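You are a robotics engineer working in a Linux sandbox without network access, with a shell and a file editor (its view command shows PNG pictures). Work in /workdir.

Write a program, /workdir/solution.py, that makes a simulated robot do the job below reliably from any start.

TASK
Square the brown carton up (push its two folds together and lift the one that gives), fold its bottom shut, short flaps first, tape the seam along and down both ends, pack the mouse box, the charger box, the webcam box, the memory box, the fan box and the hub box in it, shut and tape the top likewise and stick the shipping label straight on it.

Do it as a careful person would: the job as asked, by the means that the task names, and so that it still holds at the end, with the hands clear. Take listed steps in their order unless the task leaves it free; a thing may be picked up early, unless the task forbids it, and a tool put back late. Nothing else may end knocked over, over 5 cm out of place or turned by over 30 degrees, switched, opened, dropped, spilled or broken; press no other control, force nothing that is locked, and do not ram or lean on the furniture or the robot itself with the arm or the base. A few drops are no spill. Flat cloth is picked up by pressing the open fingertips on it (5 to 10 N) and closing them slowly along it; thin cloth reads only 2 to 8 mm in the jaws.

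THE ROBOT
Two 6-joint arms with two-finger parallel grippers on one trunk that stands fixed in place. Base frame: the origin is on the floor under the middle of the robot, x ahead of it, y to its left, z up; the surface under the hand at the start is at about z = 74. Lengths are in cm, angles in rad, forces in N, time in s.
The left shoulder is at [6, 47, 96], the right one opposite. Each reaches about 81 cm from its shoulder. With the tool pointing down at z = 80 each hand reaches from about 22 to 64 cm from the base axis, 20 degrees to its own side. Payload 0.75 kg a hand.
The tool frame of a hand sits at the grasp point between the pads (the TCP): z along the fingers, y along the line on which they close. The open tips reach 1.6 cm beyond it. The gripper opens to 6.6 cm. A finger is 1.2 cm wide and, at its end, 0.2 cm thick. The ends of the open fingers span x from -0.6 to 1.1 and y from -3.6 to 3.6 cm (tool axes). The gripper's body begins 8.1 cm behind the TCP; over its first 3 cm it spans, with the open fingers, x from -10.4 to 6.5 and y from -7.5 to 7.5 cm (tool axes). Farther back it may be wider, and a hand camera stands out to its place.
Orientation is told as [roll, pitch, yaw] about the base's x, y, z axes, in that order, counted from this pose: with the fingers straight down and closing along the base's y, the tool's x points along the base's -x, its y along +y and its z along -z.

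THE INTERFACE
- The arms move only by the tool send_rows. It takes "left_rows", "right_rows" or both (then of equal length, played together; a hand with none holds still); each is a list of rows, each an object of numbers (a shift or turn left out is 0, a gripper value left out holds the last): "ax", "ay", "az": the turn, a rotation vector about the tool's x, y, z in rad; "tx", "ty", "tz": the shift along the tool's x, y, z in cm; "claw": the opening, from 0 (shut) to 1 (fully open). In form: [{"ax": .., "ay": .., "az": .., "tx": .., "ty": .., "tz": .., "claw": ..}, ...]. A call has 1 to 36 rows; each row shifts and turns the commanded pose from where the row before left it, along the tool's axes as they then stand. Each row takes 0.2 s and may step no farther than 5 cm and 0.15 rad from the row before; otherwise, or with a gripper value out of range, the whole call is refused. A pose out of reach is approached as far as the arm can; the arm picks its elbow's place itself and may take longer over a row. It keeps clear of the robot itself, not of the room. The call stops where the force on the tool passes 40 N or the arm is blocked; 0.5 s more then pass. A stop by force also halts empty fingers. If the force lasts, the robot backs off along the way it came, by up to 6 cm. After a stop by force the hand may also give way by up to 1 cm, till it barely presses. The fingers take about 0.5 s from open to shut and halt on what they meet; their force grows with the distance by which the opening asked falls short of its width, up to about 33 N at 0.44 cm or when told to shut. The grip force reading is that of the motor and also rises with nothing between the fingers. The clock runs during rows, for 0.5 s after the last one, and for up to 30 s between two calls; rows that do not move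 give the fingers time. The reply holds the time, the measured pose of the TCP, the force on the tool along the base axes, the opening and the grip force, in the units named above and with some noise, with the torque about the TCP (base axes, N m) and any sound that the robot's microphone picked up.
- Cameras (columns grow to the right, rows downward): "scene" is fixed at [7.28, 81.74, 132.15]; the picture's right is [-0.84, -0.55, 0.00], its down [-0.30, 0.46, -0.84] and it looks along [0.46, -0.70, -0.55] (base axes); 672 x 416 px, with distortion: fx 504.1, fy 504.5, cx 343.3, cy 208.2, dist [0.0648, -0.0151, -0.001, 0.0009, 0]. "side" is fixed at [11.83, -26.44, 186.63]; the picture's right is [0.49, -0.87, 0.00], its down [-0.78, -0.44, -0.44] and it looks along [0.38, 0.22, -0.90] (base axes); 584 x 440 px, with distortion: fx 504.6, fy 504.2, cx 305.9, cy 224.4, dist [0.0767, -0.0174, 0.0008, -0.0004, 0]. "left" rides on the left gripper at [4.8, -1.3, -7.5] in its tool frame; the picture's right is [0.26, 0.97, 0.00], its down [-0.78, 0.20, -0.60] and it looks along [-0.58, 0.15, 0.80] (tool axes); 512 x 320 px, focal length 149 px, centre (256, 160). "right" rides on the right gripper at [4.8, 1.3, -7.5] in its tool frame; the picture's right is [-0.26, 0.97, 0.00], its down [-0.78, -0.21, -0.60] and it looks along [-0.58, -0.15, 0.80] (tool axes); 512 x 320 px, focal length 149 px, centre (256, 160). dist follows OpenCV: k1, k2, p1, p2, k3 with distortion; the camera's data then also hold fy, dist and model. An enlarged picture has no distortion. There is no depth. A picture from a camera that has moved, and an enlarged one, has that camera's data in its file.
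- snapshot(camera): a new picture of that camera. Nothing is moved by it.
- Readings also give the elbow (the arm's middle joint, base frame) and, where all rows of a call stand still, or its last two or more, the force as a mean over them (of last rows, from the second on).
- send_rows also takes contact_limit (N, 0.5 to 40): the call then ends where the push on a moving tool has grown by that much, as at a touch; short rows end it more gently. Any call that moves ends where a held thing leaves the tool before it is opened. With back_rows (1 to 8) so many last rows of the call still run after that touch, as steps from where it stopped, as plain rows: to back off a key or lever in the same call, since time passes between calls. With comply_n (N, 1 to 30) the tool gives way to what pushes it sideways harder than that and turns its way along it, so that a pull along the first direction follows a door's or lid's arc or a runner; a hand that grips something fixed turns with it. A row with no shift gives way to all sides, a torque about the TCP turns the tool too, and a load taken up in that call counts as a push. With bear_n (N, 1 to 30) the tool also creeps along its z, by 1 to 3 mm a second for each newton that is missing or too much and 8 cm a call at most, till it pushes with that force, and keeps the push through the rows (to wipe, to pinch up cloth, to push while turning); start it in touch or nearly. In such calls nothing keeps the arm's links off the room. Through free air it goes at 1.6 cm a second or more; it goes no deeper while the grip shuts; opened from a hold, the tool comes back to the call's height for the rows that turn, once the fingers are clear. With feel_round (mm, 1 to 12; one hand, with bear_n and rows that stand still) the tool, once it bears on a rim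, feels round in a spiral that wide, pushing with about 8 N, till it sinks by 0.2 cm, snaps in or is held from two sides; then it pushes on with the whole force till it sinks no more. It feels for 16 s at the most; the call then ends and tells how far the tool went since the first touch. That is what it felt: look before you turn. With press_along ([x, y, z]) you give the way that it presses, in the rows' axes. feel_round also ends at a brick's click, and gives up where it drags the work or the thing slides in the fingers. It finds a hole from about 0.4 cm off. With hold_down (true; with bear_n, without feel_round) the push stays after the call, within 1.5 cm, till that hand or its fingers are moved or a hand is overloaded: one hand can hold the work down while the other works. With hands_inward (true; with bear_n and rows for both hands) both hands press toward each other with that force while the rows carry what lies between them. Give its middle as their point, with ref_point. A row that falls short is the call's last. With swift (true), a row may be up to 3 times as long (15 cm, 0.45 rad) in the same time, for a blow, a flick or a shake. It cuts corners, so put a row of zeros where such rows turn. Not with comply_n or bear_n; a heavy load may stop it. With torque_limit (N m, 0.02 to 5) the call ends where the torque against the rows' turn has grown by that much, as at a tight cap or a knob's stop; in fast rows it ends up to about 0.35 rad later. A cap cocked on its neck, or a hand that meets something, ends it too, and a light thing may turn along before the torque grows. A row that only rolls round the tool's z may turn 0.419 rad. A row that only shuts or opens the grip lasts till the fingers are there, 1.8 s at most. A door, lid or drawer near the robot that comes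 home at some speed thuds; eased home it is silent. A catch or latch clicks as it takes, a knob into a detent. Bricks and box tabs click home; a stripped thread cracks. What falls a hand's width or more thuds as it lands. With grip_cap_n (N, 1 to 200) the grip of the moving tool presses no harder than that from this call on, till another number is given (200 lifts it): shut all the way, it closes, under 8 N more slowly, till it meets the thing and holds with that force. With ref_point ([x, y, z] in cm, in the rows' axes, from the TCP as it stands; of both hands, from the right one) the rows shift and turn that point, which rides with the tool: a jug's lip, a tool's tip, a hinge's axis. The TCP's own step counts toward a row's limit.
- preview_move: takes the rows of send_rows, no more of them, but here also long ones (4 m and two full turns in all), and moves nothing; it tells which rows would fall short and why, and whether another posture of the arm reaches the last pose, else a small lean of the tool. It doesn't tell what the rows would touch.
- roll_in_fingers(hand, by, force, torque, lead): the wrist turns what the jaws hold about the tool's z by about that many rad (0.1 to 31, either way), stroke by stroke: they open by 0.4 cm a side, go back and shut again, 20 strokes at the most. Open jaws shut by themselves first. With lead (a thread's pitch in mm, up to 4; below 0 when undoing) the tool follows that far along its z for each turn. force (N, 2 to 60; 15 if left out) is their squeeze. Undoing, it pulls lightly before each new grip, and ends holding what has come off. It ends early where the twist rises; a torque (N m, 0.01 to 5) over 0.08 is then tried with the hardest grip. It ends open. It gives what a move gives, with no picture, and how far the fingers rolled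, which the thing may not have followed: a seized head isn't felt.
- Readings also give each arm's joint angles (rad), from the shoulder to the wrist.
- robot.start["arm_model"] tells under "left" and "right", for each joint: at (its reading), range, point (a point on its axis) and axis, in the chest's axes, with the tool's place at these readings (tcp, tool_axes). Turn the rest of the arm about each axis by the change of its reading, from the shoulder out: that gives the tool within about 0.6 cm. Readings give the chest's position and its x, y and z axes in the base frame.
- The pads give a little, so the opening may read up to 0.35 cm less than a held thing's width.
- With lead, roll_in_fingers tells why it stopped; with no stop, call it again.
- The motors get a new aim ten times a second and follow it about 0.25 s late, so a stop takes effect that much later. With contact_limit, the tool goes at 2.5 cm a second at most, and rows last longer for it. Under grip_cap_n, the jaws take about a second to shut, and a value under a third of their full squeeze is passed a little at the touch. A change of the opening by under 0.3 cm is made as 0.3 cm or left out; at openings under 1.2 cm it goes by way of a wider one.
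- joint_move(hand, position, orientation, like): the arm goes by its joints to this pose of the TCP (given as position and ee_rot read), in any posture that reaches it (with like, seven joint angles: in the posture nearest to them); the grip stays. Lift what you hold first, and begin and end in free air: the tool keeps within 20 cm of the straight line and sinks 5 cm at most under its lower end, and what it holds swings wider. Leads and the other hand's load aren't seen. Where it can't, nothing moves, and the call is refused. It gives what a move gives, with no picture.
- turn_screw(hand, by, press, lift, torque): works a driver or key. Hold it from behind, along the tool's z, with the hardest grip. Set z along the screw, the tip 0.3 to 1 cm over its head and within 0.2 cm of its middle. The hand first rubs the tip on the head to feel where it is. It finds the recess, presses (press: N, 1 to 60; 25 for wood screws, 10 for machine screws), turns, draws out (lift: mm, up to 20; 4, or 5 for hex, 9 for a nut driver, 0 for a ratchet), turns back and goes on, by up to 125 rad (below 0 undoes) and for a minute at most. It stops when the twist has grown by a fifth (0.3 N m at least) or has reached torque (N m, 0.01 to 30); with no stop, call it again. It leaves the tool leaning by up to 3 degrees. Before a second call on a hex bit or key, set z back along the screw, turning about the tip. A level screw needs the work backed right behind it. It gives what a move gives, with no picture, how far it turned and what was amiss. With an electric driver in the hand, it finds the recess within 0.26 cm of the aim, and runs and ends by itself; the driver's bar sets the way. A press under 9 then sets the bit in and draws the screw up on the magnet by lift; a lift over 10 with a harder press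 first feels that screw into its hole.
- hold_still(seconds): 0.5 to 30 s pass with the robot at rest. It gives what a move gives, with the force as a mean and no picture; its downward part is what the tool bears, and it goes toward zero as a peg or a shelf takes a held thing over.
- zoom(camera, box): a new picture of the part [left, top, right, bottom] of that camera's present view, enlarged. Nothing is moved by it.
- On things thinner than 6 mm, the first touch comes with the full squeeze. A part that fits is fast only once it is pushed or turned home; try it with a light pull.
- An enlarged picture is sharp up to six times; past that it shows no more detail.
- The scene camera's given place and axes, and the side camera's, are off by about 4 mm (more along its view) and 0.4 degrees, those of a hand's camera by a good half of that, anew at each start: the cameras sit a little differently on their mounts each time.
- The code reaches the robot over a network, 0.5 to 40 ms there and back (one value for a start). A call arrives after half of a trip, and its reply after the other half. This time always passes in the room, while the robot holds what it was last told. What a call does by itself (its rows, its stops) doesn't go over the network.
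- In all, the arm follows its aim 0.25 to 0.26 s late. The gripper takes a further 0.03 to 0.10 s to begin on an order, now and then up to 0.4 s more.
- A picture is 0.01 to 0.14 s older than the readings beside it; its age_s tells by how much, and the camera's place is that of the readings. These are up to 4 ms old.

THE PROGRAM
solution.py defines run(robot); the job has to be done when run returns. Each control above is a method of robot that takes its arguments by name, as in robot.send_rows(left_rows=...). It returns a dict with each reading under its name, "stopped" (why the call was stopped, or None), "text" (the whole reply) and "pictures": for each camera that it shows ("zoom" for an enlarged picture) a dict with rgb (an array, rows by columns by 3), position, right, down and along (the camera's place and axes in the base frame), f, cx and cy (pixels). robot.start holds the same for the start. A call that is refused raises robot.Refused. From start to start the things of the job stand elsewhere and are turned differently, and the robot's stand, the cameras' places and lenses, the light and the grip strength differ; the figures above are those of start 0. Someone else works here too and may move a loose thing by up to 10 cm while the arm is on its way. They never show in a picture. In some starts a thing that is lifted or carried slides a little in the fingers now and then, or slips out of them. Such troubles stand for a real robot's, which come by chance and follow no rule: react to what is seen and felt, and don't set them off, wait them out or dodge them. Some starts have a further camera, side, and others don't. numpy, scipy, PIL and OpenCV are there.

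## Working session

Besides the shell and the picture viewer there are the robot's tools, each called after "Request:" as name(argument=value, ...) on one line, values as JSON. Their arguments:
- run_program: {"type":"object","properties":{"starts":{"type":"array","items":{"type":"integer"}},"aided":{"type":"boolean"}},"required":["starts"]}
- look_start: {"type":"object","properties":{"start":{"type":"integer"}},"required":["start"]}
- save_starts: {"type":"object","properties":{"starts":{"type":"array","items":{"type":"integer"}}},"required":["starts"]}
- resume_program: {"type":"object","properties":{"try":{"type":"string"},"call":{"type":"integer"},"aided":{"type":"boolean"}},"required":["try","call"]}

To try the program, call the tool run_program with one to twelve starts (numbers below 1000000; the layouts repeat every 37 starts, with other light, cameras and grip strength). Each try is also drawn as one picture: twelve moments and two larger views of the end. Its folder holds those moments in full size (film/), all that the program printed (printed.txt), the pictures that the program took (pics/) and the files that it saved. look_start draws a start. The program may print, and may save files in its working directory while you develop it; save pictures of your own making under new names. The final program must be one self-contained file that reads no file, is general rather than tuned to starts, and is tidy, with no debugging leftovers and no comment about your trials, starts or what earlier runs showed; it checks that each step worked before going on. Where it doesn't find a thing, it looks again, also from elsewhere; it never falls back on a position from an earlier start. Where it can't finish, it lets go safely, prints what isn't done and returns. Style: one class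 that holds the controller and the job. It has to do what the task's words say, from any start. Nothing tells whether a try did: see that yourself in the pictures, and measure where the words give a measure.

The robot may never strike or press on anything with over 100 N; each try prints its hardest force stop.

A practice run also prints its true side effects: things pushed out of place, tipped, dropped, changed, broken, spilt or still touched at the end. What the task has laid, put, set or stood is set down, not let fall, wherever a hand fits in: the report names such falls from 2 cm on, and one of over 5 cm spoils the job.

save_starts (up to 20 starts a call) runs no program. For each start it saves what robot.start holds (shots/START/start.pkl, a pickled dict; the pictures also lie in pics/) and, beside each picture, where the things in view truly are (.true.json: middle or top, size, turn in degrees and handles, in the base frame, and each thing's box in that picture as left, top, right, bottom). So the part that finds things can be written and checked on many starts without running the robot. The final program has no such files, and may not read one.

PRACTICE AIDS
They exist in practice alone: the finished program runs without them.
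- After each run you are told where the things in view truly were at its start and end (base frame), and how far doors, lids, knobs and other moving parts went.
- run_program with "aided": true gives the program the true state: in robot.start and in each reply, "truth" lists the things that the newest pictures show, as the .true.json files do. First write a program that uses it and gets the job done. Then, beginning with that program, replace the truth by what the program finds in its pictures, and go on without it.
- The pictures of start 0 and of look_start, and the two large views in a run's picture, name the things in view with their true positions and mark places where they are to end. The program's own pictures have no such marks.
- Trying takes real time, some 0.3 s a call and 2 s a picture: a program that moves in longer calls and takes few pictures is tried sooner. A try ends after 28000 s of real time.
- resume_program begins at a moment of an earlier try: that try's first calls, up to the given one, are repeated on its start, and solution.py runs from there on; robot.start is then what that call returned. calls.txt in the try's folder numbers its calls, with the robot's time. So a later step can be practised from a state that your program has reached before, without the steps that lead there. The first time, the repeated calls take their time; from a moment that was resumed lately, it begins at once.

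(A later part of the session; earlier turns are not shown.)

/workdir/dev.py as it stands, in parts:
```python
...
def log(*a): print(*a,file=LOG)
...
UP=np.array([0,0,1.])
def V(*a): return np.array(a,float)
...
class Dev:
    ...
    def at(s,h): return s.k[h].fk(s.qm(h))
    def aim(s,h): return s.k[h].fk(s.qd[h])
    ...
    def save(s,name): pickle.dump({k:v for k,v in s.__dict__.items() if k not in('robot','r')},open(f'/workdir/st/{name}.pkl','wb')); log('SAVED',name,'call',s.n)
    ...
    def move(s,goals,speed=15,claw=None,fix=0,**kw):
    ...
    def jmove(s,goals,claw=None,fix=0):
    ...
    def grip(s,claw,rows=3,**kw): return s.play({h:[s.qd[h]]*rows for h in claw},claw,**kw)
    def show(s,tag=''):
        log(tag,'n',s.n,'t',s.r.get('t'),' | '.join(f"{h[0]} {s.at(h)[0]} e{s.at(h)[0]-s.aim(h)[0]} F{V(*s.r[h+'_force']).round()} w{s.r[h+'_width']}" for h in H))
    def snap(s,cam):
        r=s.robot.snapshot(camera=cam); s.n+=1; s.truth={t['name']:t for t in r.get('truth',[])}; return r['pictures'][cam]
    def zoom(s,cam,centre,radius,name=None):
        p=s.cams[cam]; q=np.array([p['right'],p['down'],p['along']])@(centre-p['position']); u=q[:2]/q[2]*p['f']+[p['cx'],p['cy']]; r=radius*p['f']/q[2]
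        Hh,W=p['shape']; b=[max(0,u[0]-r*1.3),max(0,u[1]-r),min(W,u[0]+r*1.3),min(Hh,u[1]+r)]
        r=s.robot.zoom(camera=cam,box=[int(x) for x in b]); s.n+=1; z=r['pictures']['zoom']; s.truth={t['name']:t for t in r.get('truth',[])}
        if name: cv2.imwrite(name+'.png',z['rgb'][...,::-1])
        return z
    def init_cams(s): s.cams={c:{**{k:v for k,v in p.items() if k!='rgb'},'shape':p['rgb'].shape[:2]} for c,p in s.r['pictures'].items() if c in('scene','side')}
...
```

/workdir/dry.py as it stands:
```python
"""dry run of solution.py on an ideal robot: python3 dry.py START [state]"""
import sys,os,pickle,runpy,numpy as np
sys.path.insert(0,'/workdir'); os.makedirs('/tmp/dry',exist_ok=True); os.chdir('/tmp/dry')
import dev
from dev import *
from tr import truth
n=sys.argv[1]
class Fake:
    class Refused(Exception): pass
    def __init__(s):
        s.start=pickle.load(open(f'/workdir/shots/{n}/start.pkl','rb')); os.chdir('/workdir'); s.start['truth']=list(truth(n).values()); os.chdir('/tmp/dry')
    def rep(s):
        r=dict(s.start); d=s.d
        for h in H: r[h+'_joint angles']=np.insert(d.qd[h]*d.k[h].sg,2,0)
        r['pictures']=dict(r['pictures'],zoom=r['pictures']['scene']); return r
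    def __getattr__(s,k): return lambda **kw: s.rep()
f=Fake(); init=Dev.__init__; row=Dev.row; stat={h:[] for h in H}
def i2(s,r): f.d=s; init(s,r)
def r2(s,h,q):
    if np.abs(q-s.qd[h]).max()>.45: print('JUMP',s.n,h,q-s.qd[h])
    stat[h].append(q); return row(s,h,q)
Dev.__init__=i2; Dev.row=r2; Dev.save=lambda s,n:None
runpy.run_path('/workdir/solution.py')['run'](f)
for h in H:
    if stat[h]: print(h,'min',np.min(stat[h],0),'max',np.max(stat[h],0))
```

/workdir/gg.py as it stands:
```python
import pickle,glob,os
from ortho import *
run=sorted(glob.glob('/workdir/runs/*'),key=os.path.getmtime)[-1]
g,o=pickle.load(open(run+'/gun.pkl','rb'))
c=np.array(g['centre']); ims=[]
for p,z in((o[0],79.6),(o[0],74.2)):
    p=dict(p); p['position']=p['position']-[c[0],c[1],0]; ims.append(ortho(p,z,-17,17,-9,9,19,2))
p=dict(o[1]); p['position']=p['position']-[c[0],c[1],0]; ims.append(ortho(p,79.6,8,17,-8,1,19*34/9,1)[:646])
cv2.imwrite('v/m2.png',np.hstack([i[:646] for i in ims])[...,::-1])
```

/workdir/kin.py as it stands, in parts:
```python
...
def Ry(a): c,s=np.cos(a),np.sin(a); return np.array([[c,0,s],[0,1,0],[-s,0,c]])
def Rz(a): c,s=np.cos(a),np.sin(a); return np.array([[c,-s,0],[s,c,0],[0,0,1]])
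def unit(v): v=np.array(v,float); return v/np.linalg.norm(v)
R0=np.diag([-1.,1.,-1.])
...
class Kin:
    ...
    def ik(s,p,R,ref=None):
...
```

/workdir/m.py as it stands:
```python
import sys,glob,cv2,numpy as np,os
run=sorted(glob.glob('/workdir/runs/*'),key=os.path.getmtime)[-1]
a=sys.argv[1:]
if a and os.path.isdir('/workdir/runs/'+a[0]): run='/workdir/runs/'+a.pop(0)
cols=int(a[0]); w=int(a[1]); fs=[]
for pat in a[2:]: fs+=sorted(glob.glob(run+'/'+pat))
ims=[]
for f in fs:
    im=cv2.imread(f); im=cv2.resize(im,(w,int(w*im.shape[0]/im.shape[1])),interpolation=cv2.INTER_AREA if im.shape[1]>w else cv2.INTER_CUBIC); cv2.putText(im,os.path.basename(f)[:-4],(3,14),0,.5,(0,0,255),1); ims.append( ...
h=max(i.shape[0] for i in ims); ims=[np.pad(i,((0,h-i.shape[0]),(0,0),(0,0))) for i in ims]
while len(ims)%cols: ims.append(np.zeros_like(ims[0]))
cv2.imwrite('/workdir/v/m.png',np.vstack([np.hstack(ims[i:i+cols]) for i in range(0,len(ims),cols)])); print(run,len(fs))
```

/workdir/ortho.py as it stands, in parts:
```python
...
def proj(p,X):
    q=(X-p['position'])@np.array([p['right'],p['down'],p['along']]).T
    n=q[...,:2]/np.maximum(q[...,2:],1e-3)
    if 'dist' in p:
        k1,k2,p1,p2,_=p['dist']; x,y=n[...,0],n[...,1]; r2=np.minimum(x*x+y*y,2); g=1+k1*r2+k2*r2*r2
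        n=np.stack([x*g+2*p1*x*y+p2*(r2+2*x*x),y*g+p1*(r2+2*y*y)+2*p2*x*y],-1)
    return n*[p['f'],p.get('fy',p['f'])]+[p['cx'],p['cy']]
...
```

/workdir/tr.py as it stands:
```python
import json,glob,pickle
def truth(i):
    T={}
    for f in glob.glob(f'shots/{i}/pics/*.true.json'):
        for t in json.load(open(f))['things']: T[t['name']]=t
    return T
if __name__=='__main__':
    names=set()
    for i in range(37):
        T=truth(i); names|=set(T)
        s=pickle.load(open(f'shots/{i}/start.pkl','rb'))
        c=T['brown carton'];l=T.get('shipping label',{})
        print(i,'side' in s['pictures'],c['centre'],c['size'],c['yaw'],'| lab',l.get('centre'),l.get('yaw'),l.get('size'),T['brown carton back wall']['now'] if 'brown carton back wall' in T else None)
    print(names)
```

```bash
cd /workdir; cat > solution.py <<'E'
import sys; sys.path.insert(0,'/workdir')
from dev import *
from ortho import proj
def run(robot):
    d=Dev(robot); d.init_cams()
    d.jmove({Rt:(V(30,-60,105),R0)})
    g=[t for t in robot.start['truth'] if t['name']=='red tape gun'][0]; log(g); c=V(*g['centre'])
    o=[d.zoom('side',c,17),d.zoom('side',c+V(13,-3,0),7),d.zoom('scene',c,13,'s0'),d.zoom('scene',c+V(13,-3,0),6,'s1')]
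    pickle.dump((g,o),open('gun.pkl','wb'))
    for i,(dp,yaw,t) in enumerate([(V(13,-3,9),0,-.3),(V(10,-9,6),1.3,-.3),(V(12,2,6),-1,-.3),(V(0,-9,5),1.3,-.3)]):
        try: d.move({Rt:(c+dp,Rz(yaw)@Ry(t)@R0)})
        except RuntimeError as e: log(e); continue
        p=d.snap('right')
        u=proj(p,c+(V(13,-3,0) if i<3 else V(0,0,0))); k=1 if i<3 else 1.7; r=robot.zoom(camera='right',box=[int(max(0,u[0]-80*k)),int(max(0,u[1]-50*k)),int(min(512,u[0]+80*k)),int(min(320,u[1]+50*k))]); cv2.imwrite(f'h{i}.png',r['pictures']['zoom']['rgb'][...,::-1])
E
```

```text
(no output)
```

Request:
run_program(starts=[11], aided=true)

```text
start 11: the program ran to its end; ended at 21 s after 17 calls; force stops 0; side effects: parcel label is still touched; picture: runs/020_start11/film.png
truly, at the start (base frame, cm): brown carton middle [43.0, 13.0, 74.2], turned -90.0 degrees; mouse box middle [31.7, 37.5, 75.9], turned -166.0 degrees; brown carton inside top [38.5, 13.0, 82.3], turned -90.0 degrees; charger box middle [34.0, 50.0, 75.7], turned -77.0 degrees; webcam box middle [46.8, 29.4, 76.3], turned -106.0 degrees; memory box middle [62.6, 34.1, 75.0], turned -77.0 degrees; fan box middle [65.3, 11.9, 75.2], turned 164.0 degrees; hub box middle [56.7, 46.6, 75.2], turned -32.0 degrees; shipping label middle [53.5, -37.5, 81.5], turned -90.0 degrees; brown carton back bottom flap middle [33.9, -3.0, 75.1], turned to 0.0 degrees (shut 90.0, open 0.0); brown carton back wall middle [43.0, -3.0, 75.1], turned to 178.0 degrees (shut 90.0, open 0.0); brown carton back top flap middle [52.1, -3.0, 75.1], turned to 0.0 degrees (shut 90.0, open 0.0); brown carton front bottom flap middle [33.9, 13.0, 74.2], turned to 0.0 degrees (shut 90.0, open 0.0); brown carton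 left bottom flap middle [34.3, 16.0, 74.8], turned to 0.0 degrees (shut 90.0, open 0.0); brown carton left wall middle [43.0, 16.0, 74.8], turned to 2.0 degrees (shut 90.0, open 0.0); red tape gun middle [44.9, -22.5, 76.9], turned 0.0 degrees
truly, at the end (base frame, cm): brown carton middle [43.0, 13.0, 74.2], turned -90.0 degrees; mouse box middle [31.7, 37.5, 75.9], turned -166.0 degrees; brown carton inside top [38.5, 13.0, 82.3], turned -90.0 degrees; charger box middle [34.0, 50.0, 75.7], turned -77.0 degrees; webcam box middle [46.8, 29.4, 76.3], turned -106.0 degrees; memory box middle [62.6, 34.1, 75.0], turned -77.0 degrees; fan box middle [65.3, 11.9, 75.2], turned 164.0 degrees; hub box middle [56.7, 46.6, 75.2], turned -32.0 degrees; shipping label middle [53.5, -37.5, 81.5], turned -90.0 degrees; red tape gun middle [44.8, -22.5, 76.9], turned 0.0 degrees; label feeder middle [56.1, -37.5, 77.7], turned -90.0 degrees; brown carton right wall middle [43.0, -6.0, 74.5], turned to 2.0 degrees (shut 90.0, open 0.0); brown carton back wall middle [43.0, -3.0, 75.1], turned to 178.0 degrees (shut 90.0, open 0.0); brown carton back top flap middle [52.1, -3.0, 75.1], turned to 0.0 degrees (shut 90.0, open 0.0); brown carton back bottom flap middle [33.9, -3.0, 75.1], turned to 0.0 degrees (shut 90.0, open 0.0); brown carton left bottom flap middle [34.3, 16.0, 74.8], turned to 0.0 degrees (shut 90.0, open 0.0)
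truly, parts that move: brown carton back bottom flap turns from 90 (shut) to 0 (open) degrees: 0 at the start, 0 to 0 on the way, 0 at the end; brown carton back wall turns from 90 (shut) to 0 (open) degrees: 178 at the start, 178 to 178 on the way, 178 at the end; brown carton back top flap turns from 90 (shut) to 0 (open) degrees: 0 at the start, 0 to 0 on the way, 0 at the end; brown carton front bottom flap turns from 90 (shut) to 0 (open) degrees: 0 at the start, 0 to 0 on the way, 0 at the end; brown carton left bottom flap turns from 90 (shut) to 0 (open) degrees: 0 at the start, 0 to 0 on the way, 0 at the end; brown carton left wall turns from 90 (shut) to 0 (open) degrees: 2 at the start, 2 to 2 on the way, 2 at the end; brown carton left top flap turns from 90 (shut) to 0 (open) degrees: 0 at the start, 0 to 0 on the way, 0 at the end; brown carton front top flap turns from 90 (shut) to 0 (open) degrees: 0 at the start, 0 to 0 on the way, 0 at the end
```

```bash
cd /workdir; ./lg; python gg.py; python m.py 3 600 'h*.png' 's?.png'
```

```text
{'name': 'red tape gun', 'centre': [44.9, -22.5, 76.9], 'size': [30.7, 12.5, 5.8], 'yaw': 0.0, 'tilt': 0, 'foot_top_z': [74.0, 79.8], 'handles': [[35.5, -24.2, 76.9]]}
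/workdir/runs/020_start11 6
```

View /workdir/v/m2.png

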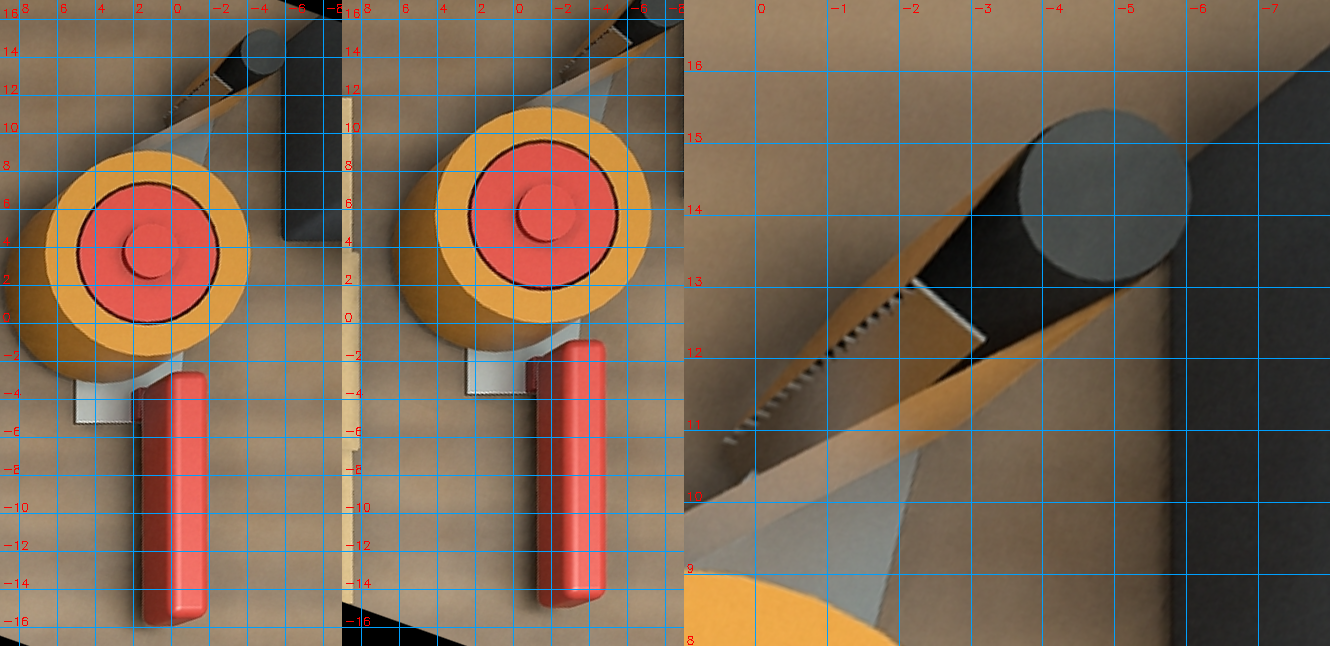

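View /workdir/v/m.png

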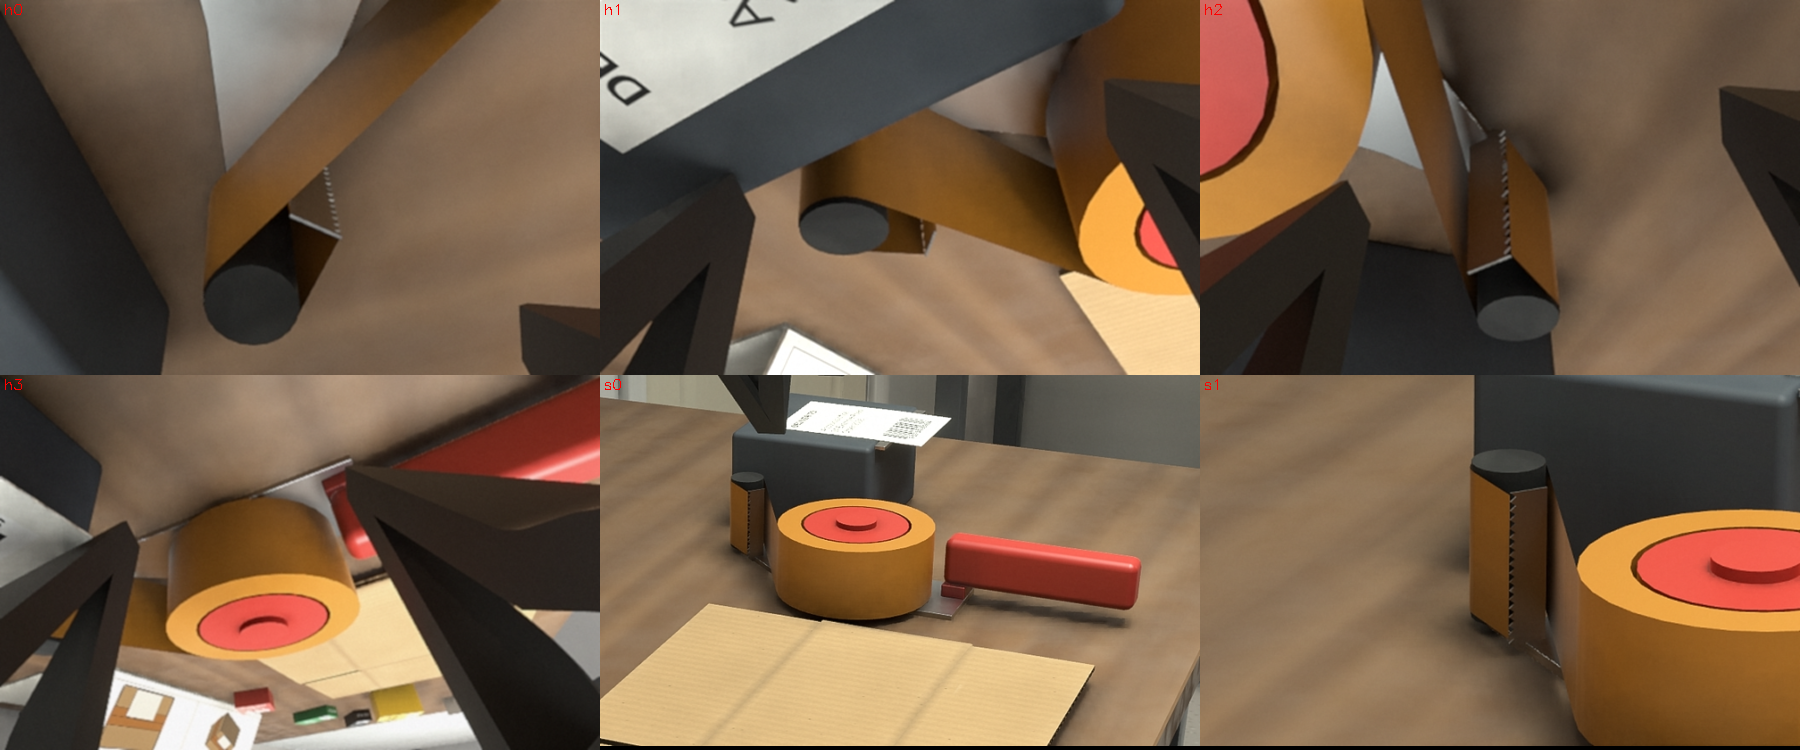

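```bash
cd /workdir
cat > solution.py <<'E'
import sys; sys.path.insert(0,'/workdir')
from dev import *
from ortho import proj
ROLLER=V(14.15,-5.05,0)
def gunR(m,al):
    X=-(np.cos(al)*UP+np.sin(al)*m); Z=np.cross(UP,m); return np.column_stack([X,np.cross(Z,X),Z])
def run(robot):
    d=Dev(robot); d.init_cams()
    g=[t for t in robot.start['truth'] if t['name']=='red tape gun'][0]; c=V(*g['centre']); G=Rz(np.radians(g['yaw']))
    P=V(-5.5,-1.7,-.9); Rg=R0
    d.jmove({Rt:(c+G@P+8*UP,G@Rg),L:(V(30,45,110),R0)},claw={Rt:.8},fix=.2)
    d.move({Rt:(c+G@P,G@Rg)},8,fix=.2); d.show('down')
    d.grip({Rt:0},5); d.show('shut')
    def tr(tag):
        z=d.zoom('scene',d.at(Rt)[0]+d.at(Rt)[1]@Rg.T@(V(5,-2,0)-P),16,tag); d.show(tag); log('   ',V(*d.r['right_torque']),d.truth.get('red tape gun'))
    d.move({Rt:(c+G@P+12*UP,G@Rg)},8); d.grip({Rt:0},3); tr('a_lift')
    def pose(r,m,al): Gw=gunR(m,al); return r+Gw@(P-ROLLER),Gw@Rg
    m=unit([-1,.3,0]); r=V(48,-18,84)
    d.move({Rt:(c+G@P+25*UP,G@Rg)},15)
    q=d.k[Rt].ik(*pose(r,m,.35),d.qd[Rt]); log(d.qd[Rt],q)
    d.jmove({Rt:q},fix=.2); tr('b_up')
    d.save('g0')
    d.move({Rt:pose(V(48,-18,77),m,.35)},8,fix=.2); tr('c_near')
    for z in (76,75.5,75,74.5):
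        d.move({Rt:pose(V(48,-18,z),m,.35)},3); tr('d%g'%(80-z))
    for i in range(1,4):
        d.move({Rt:pose(V(48,-18,74.5)+m*4*i,m,.35)},4); tr('e%d'%i)
    d.save('g1')
    d.move({Rt:pose(V(48,-18,80)+m*12,m,.35)},4); tr('f')
E
python dry.py 11 2>&1 | tail -20
```

```text
left min [-0.47 -0.38  1.74  0.    1.54 -0.47] max [-0.08 -0.14  1.82  0.    1.7  -0.08]
right min [ 0.34  0.14  0.91  0.    0.72 -0.12] max [0.94 0.64 2.44 2.44 1.6  0.94]
```

Request:
run_program(starts=[11], aided=true)

```text
start 11: the program ran to its end; ended at 33 s after 34 calls; force stops 0; side effects: parcel gun is still touched; picture: runs/021_start11/film.png
truly, at the start (base frame, cm): brown carton middle [43.0, 13.0, 74.2], turned -90.0 degrees; mouse box middle [31.7, 37.5, 75.9], turned -166.0 degrees; brown carton inside top [38.5, 13.0, 82.3], turned -90.0 degrees; charger box middle [34.0, 50.0, 75.7], turned -77.0 degrees; webcam box middle [46.8, 29.4, 76.3], turned -106.0 degrees; memory box middle [62.6, 34.1, 75.0], turned -77.0 degrees; fan box middle [65.3, 11.9, 75.2], turned 164.0 degrees; hub box middle [56.7, 46.6, 75.2], turned -32.0 degrees; shipping label middle [53.5, -37.5, 81.5], turned -90.0 degrees; brown carton back bottom flap middle [33.9, -3.0, 75.1], turned to 0.0 degrees (shut 90.0, open 0.0); brown carton back wall middle [43.0, -3.0, 75.1], turned to 178.0 degrees (shut 90.0, open 0.0); brown carton back top flap middle [52.1, -3.0, 75.1], turned to 0.0 degrees (shut 90.0, open 0.0); brown carton front bottom flap middle [33.9, 13.0, 74.2], turned to 0.0 degrees (shut 90.0, open 0.0); brown carton left bottom flap middle [34.3, 16.0, 74.8], turned to 0.0 degrees (shut 90.0, open 0.0); brown carton left wall middle [43.0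, 16.0, 74.8], turned to 2.0 degrees (shut 90.0, open 0.0); red tape gun middle [44.9, -22.5, 76.9], turned 0.0 degrees
truly, at the end (base frame, cm): brown carton middle [43.0, 13.0, 74.2], turned -90.0 degrees; mouse box middle [31.7, 37.5, 75.9], turned -166.0 degrees; brown carton inside top [38.5, 13.0, 82.3], turned -90.0 degrees; charger box middle [34.0, 50.0, 75.7], turned -77.0 degrees; webcam box middle [46.8, 29.4, 76.3], turned -106.0 degrees; memory box middle [62.6, 34.1, 75.0], turned -77.0 degrees; fan box middle [65.3, 11.9, 75.2], turned 164.0 degrees; hub box middle [56.7, 46.6, 75.2], turned -32.0 degrees; shipping label middle [53.5, -37.5, 81.5], turned -90.0 degrees; red tape gun middle [38.8, -9.6, 96.0], turned 52.0 degrees; brown carton back bottom flap middle [33.9, -3.0, 75.1], turned to 0.0 degrees (shut 90.0, open 0.0); brown carton back wall middle [43.0, -3.0, 75.1], turned to 178.0 degrees (shut 90.0, open 0.0); brown carton back top flap middle [52.1, -3.0, 75.1], turned to 0.0 degrees (shut 90.0, open 0.0); brown carton front bottom flap middle [33.9, 13.0, 74.2], turned to 0.0 degrees (shut 90.0, open 0.0); brown carton left bottom flap middle [34.3, 16.0, 74.8], turned to 0.0 degrees (shut 90.0, open 0.0); brown carton left wall middle [43.0, 16.0, 74.8], turned to 2.0 degrees (shut 90.0, open 0.0)
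truly, parts that move: brown carton back bottom flap turns from 90 (shut) to 0 (open) degrees: 0 at the start, 0 to 0 on the way, 0 at the end; brown carton back wall turns from 90 (shut) to 0 (open) degrees: 178 at the start, 178 to 178 on the way, 178 at the end; brown carton back top flap turns from 90 (shut) to 0 (open) degrees: 0 at the start, 0 to 0 on the way, 0 at the end; brown carton front bottom flap turns from 90 (shut) to 0 (open) degrees: 0 at the start, 0 to 0 on the way, 0 at the end; brown carton left bottom flap turns from 90 (shut) to 0 (open) degrees: 0 at the start, 0 to 0 on the way, 0 at the end; brown carton left wall turns from 90 (shut) to 0 (open) degrees: 2 at the start, 2 to 2 on the way, 2 at the end; brown carton front top flap turns from 90 (shut) to 0 (open) degrees: 0 at the start, 0 to 0 on the way, 0 at the end
```

```bash
cd /workdir; ./lg | sed 's/l \[.*| r/r/' | sed "s/'name': 'red tape gun', //;s/'size.*'yaw'/yaw/" ; python m.py 4 450 '[a-f]*.png'
```

```text
down n 6 t 7.3 r [ 39.38 -24.21  75.93] e[-0.02 -0.01 -0.07] F[-5. -3.  1.] w5.3
shut n 7 t 9.4 r [ 39.48 -24.28  75.99] e[ 0.08 -0.08 -0.01] F[-5. -4.  1.] w2.18
a_lift n 10 t 12.6 r [ 39.52 -24.41  87.42] e[ 0.12 -0.21 -0.58] F[ 0.  0. -8.] w2.16
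    [-0.04  0.06 -0.03] {'centre': [44.7, -22.4, 84.8], yaw: 2.0, 'tilt': 35, 'foot_top_z': [73.6, 95.9], 'handles': [[37.0, -24.3, 90.1]]}
[0.6  0.16 1.53 0.   1.45 0.6 ] [0.34 0.24 2.07 2.03 1.12 0.38]
b_up n 15 t 20.5 r [ 44.72 -16.06 103.52] e[-0.1   0.04 -0.08] F[-1.  1. -8.] w2.16
    [-0.27  0.31 -0.17] {'centre': [50.0, -13.2, 100.1], yaw: 53.0, 'tilt': 133, 'foot_top_z': [86.0, 114.1], 'handles': [[44.1, -18.5, 105.4]]}
SAVED g0 call 15
c_near n 18 t 22.9 r [ 44.84 -16.15  96.66] e[ 0.02 -0.04  0.05] F[ 2.  1. -1.] w2.16
    [-0.31  0.23  0.03] {'centre': [50.2, -13.3, 93.2], yaw: 52.0, 'tilt': 132, 'foot_top_z': [79.1, 107.3], 'handles': [[44.2, -18.5, 98.5]]}
d4 n 20 t 23.9 r [ 44.87 -16.15  95.59] e[ 0.05 -0.05 -0.02] F[ 2.  0. -0.] w2.16
    [-0.41  0.33 -0.03] {'centre': [50.2, -13.3, 92.1], yaw: 52.0, 'tilt': 132, 'foot_top_z': [78.0, 106.2], 'handles': [[44.3, -18.5, 97.5]]}
d4.5 n 22 t 24.6 r [ 44.86 -16.16  95.04] e[ 0.04 -0.05 -0.07] F[-1. -0. -1.] w2.16
    [-0.44  0.32 -0.03] {'centre': [50.2, -13.3, 91.5], yaw: 52.0, 'tilt': 132, 'foot_top_z': [77.4, 105.6], 'handles': [[44.3, -18.5, 96.9]]}
d5 n 24 t 25.3 r [ 44.85 -16.16  94.59] e[ 0.03 -0.06 -0.01] F[-1.  0. -1.] w2.16
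    [-0.42  0.32 -0.05] {'centre': [50.2, -13.4, 91.0], yaw: 52.0, 'tilt': 132, 'foot_top_z': [76.9, 105.1], 'handles': [[44.3, -18.5, 96.4]]}
d5.5 n 26 t 26.1 r [ 44.89 -16.19  94.08] e[ 0.07 -0.08 -0.03] F[-2. -1. -1.] w2.16
    [-0.4   0.35 -0.05] {'centre': [50.2, -13.4, 90.6], yaw: 52.0, 'tilt': 132, 'foot_top_z': [76.4, 104.7], 'handles': [[44.3, -18.5, 96.0]]}
e1 n 28 t 27.8 r [ 41.03 -14.89  93.6 ] e[ 0.05  0.06 -0.51] F[ 5.  3. -9.] w2.16
    [-0.39  0.35 -0.06] {'centre': [46.4, -12.1, 90.0], yaw: 52.0, 'tilt': 132, 'foot_top_z': [75.8, 104.2], 'handles': [[40.5, -17.2, 95.4]]}
e2 n 30 t 29.4 r [ 37.29 -13.7   93.78] e[ 0.13  0.11 -0.33] F[  4.   2. -10.] w2.16
    [-0.4   0.32 -0.02] {'centre': [42.7, -10.9, 90.1], yaw: 52.0, 'tilt': 131, 'foot_top_z': [75.8, 104.3], 'handles': [[36.8, -16.0, 95.5]]}
e3 n 32 t 31.1 r [ 33.37 -12.55  93.83] e[ 0.04  0.11 -0.28] F[ 4.  2. -9.] w2.16
    [-0.38  0.33 -0.01] {'centre': [38.7, -9.8, 90.1], yaw: 52.0, 'tilt': 131, 'foot_top_z': [75.8, 104.4], 'handles': [[32.8, -14.8, 95.6]]}
SAVED g1 call 32
f n 34 t 33.0 r [ 33.5  -12.51  99.56] e[ 0.17  0.15 -0.05] F[-1. -0. -9.] w2.16
    [-0.01  0.17  0.03] {'centre': [38.8, -9.6, 96.0], yaw: 52.0, 'tilt': 132, 'foot_top_z': [81.8, 110.1], 'handles': [[32.9, -14.7, 101.4]]}
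/workdir/runs/021_start11 12
```

View /workdir/v/m.png

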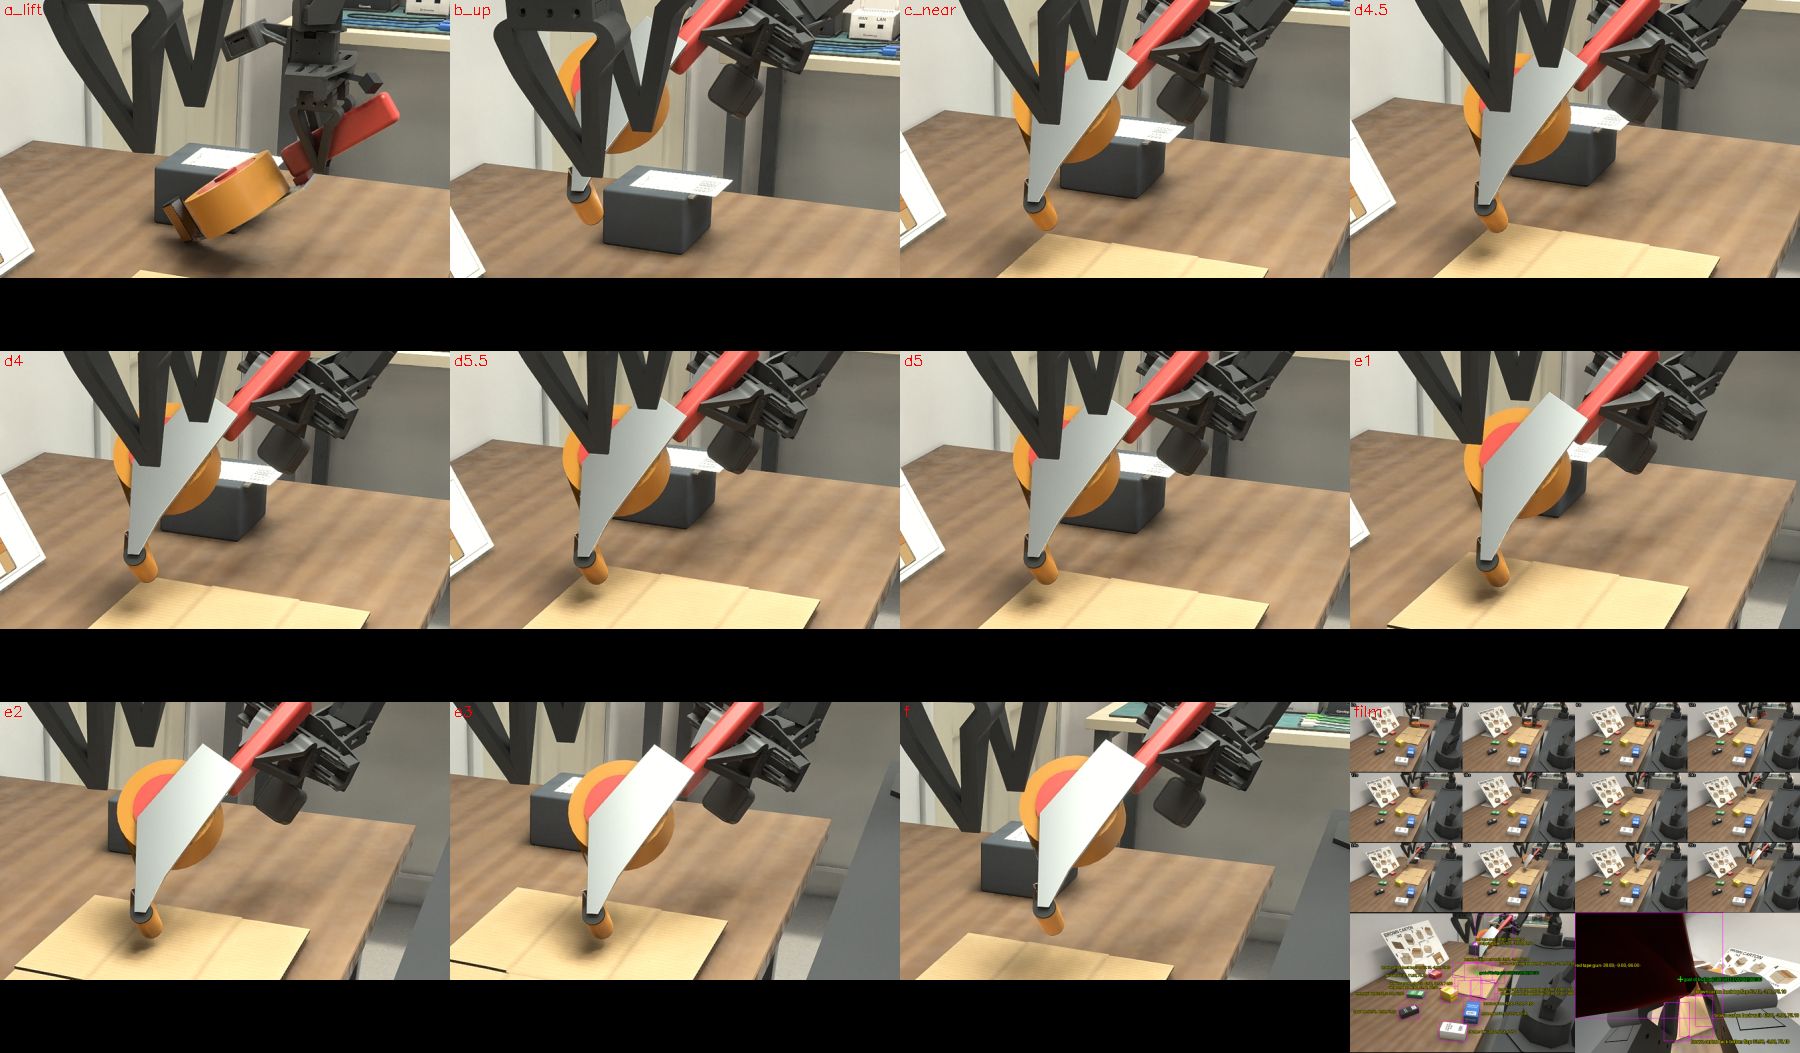

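```bash
cd /workdir; cat > solution.py <<'E'
import sys; sys.path.insert(0,'/workdir')
from dev import *
from ortho import proj
def run(robot):
    d=Dev(robot); d.init_cams()
    g=[t for t in robot.start['truth'] if t['name']=='red tape gun'][0]; c=V(*g['centre']); G=Rz(np.radians(g['yaw']))
    P=V(-9.3,-1.7,0); Rg=G@Ry(-.35)@Rz(np.pi)@R0
    q=d.k[Rt].ik(c+G@P+10*UP,Rg); log(q)
    d.jmove({Rt:q,L:(V(20,75,110),R0)},claw={Rt:.8},fix=.2)
    d.move({Rt:(c+G@P,Rg)},8,fix=.2); d.show('down')
    d.grip({Rt:0},6,grip_cap_n=15); d.show('shut')
    def tr(tag):
        z=d.zoom('scene',d.at(Rt)[0]+V(3,0,-5),17,tag); d.show(tag); t=d.truth.get('red tape gun',{}); log('   ',V(*d.r['right_torque']),d.r['right_finger_force'],t.get('centre'),t.get('yaw'),t.get('tilt'),t.get('handles'))
    tip=V(14.8,-5,-2.9)
    for i,a in enumerate((15,30,45,60,75,85)):
        d.move({Rt:(c+G@(tip+Ry(np.radians(a))@(P-tip)-V(a/8,0,0)),Rg)},8); tr('a%d'%i)
    p=d.aim(Rt)[0]
    d.move({Rt:(p+4*UP,Rg)},8); tr('b0')
    d.grip({Rt:0},4,grip_cap_n=200); tr('b1'); d.save('g0')
    cv2.imwrite('h.png',d.snap('right')['rgb'][...,::-1])
    for i,a in enumerate((20,40,60)):
        d.move({Rt:(p+4*UP,Ry(-np.radians(a))@Rg)},8); tr('c%d'%i)
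E
python dry.py 11 2>&1 | tail -20
```

```text
left min [-0.47 -0.15  1.6   0.    1.52 -0.47] max [ 1.11 -0.1   1.73  0.    1.69  1.11]
right min [ 0.55  0.07  0.83 -2.02  0.37 -2.55] max [ 0.98  0.66  2.22 -0.01  1.66  0.88]
```

Request:
run_program(starts=[11], aided=true)

```text
start 11: the program ran to its end; ended at 33 s after 33 calls; force stops 0; side effects: parcel gun is still touched; parcel gun does not stay where it was left; picture: runs/022_start11/film.png
truly, at the start (base frame, cm): brown carton middle [43.0, 13.0, 74.2], turned -90.0 degrees; mouse box middle [31.7, 37.5, 75.9], turned -166.0 degrees; brown carton inside top [38.5, 13.0, 82.3], turned -90.0 degrees; charger box middle [34.0, 50.0, 75.7], turned -77.0 degrees; webcam box middle [46.8, 29.4, 76.3], turned -106.0 degrees; memory box middle [62.6, 34.1, 75.0], turned -77.0 degrees; fan box middle [65.3, 11.9, 75.2], turned 164.0 degrees; hub box middle [56.7, 46.6, 75.2], turned -32.0 degrees; shipping label middle [53.5, -37.5, 81.5], turned -90.0 degrees; brown carton back bottom flap middle [33.9, -3.0, 75.1], turned to 0.0 degrees (shut 90.0, open 0.0); brown carton back wall middle [43.0, -3.0, 75.1], turned to 178.0 degrees (shut 90.0, open 0.0); brown carton back top flap middle [52.1, -3.0, 75.1], turned to 0.0 degrees (shut 90.0, open 0.0); brown carton front bottom flap middle [33.9, 13.0, 74.2], turned to 0.0 degrees (shut 90.0, open 0.0); brown carton left bottom flap middle [34.3, 16.0, 74.8], turned to 0.0 degrees (shut 90.0, open 0.0); brown carton left wall middle [43.0, 16.0, 74.8], turned to 2.0 degrees (shut 90.0, open 0.0); red tape gun middle [44.9, -22.5, 76.9], turned 0.0 degrees
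truly, at the end (base frame, cm): brown carton middle [43.0, 13.0, 74.2], turned -90.0 degrees; mouse box middle [31.7, 37.5, 75.9], turned -166.0 degrees; brown carton inside top [38.5, 13.0, 82.3], turned -90.0 degrees; charger box middle [34.0, 50.0, 75.7], turned -77.0 degrees; webcam box middle [46.8, 29.4, 76.3], turned -106.0 degrees; memory box middle [62.6, 34.1, 75.0], turned -77.0 degrees; fan box middle [65.3, 11.9, 75.2], turned 164.0 degrees; hub box middle [56.7, 46.6, 75.2], turned -32.0 degrees; shipping label middle [53.5, -37.5, 81.5], turned -90.0 degrees; red tape gun middle [56.0, -23.7, 93.6], turned -3.0 degrees; label feeder middle [56.1, -37.5, 77.7], turned -90.0 degrees; brown carton right wall middle [43.0, -6.0, 74.5], turned to 2.0 degrees (shut 90.0, open 0.0); brown carton back top flap middle [52.1, -3.0, 75.1], turned to 0.0 degrees (shut 90.0, open 0.0); brown carton back wall middle [43.0, -3.0, 75.1], turned to 178.0 degrees (shut 90.0, open 0.0); brown carton back bottom flap middle [33.9, -3.0, 75.1], turned to 0.0 degrees (shut 90.0, open 0.0)
truly, parts that move: brown carton back bottom flap turns from 90 (shut) to 0 (open) degrees: 0 at the start, 0 to 0 on the way, 0 at the end; brown carton back wall turns from 90 (shut) to 0 (open) degrees: 178 at the start, 178 to 178 on the way, 178 at the end; brown carton back top flap turns from 90 (shut) to 0 (open) degrees: 0 at the start, 0 to 0 on the way, 0 at the end; brown carton front bottom flap turns from 90 (shut) to 0 (open) degrees: 0 at the start, 0 to 0 on the way, 0 at the end; brown carton left bottom flap turns from 90 (shut) to 0 (open) degrees: 0 at the start, 0 to 0 on the way, 0 at the end; brown carton left wall turns from 90 (shut) to 0 (open) degrees: 2 at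 the start, 2 to 2 on the way, 2 at the end; brown carton front top flap turns from 90 (shut) to 0 (open) degrees: 0 at the start, 0 to 0 on the way, 0 at the end; brown carton right wall turns from 90 (shut) to 0 (open) degrees: 2 at the start, 2 to 2 on the way, 2 at the end
```

```bash
cd /workdir; ./lg | sed 's/l \[.*| r/r/' ; python m.py 4 450 '[a-c]?.png' h.png
```

```text
[ 0.79  0.12  2.16 -0.41  0.65 -2.05]
down n 9 t 14.4 r [ 35.59 -24.07  77.08] e[-0.01  0.13  0.18] F[-1. -1.  2.] w5.3
shut n 10 t 18.1 r [ 35.55 -24.19  76.97] e[-0.05  0.01  0.07] F[1. 1. 3.] w2.2
a0 n 12 t 20.0 r [ 35.16 -24.43  82.75] e[-0.13 -0.23 -0.29] F[ 1. -0. -7.] w2.18
    [0.02 0.09 0.04] 16.5 [44.4, -22.7, 80.4] 1.0 14 [[35.3, -24.5, 82.7]]
a1 n 14 t 21.3 r [ 36.32 -24.28  88.1 ] e[-0.2  -0.08 -0.46] F[ 0. -0. -6.] w2.18
    [0.02 0.09 0.05] 16.1 [44.9, -22.5, 83.6] 1.0 29 [[36.8, -24.4, 88.1]]
a2 n 16 t 22.6 r [ 38.94 -24.26  92.58] e[-0.14 -0.06 -0.51] F[ 1. -0. -6.] w2.18
    [-0.06  0.12  0.09] 16.2 [46.4, -22.4, 86.2] 1.0 43 [[39.6, -24.3, 92.5]]
a3 n 18 t 24.0 r [ 42.52 -24.38  95.83] e[-0.15 -0.18 -0.49] F[-4. -4. -5.] w2.18
    [-0.03  0.07  0.06] 15.9 [48.5, -22.4, 87.9] 2.0 57 [[43.5, -24.4, 95.7]]
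a4 n 20 t 25.1 r [ 46.77 -24.35  97.46] e[-0.11 -0.15 -0.57] F[-5. -4. -5.] w2.2
    [-0.05  0.09  0.02] 16.6 [51.6, -22.4, 88.7] 3.0 66 [[47.8, -24.3, 97.2]]
a5 n 22 t 26.1 r [ 49.73 -24.37  97.57] e[-0.14 -0.17 -0.69] F[-6. -3. -4.] w2.18
    [-0.11  0.04  0.03] 16.4 [54.4, -22.4, 88.8] 3.0 67 [[50.8, -24.3, 97.4]]
b0 n 24 t 27.2 r [ 49.95 -24.39 100.76] e[ 0.08 -0.19 -1.5 ] F[ 0.  0. -7.] w2.18
    [-0.08 -0.03 -0.01] 16.3 [52.8, -22.5, 91.2] 5.0 80 [[51.2, -24.4, 100.4]]
b1 n 26 t 28.5 r [ 49.96 -24.35 101.04] e[ 0.09 -0.15 -1.22] F[ 1.  0. -8.] w2.18
    [-0.06  0.    0.03] 32.4 [52.9, -22.5, 91.4] 5.0 79 [[51.2, -24.3, 100.6]]
SAVED g0 call 26
c0 n 29 t 29.9 r [ 49.75 -24.48 100.73] e[-0.11 -0.28 -1.54] F[ 7.  5. -4.] w2.18
    [-0.15  0.45 -0.1 ] 31.9 [55.6, -22.9, 92.6] 0.0 60 [[51.0, -24.6, 100.7]]
c1 n 31 t 31.2 r [ 49.72 -24.42 100.84] e[-0.14 -0.22 -1.42] F[ 6.  5. -4.] w2.18
    [-0.15  0.35 -0.17] 32.9 [56.0, -23.2, 93.0] -1.0 59 [[51.2, -24.8, 101.0]]
c2 n 33 t 32.6 r [ 49.68 -24.42 101.39] e[-0.19 -0.22 -0.87] F[ 0.  0. -2.] w2.2
    [-0.01  0.47  0.07] 33.0 [56.0, -23.7, 93.6] -3.0 60 [[51.3, -25.2, 101.8]]
/workdir/runs/022_start11 12
```

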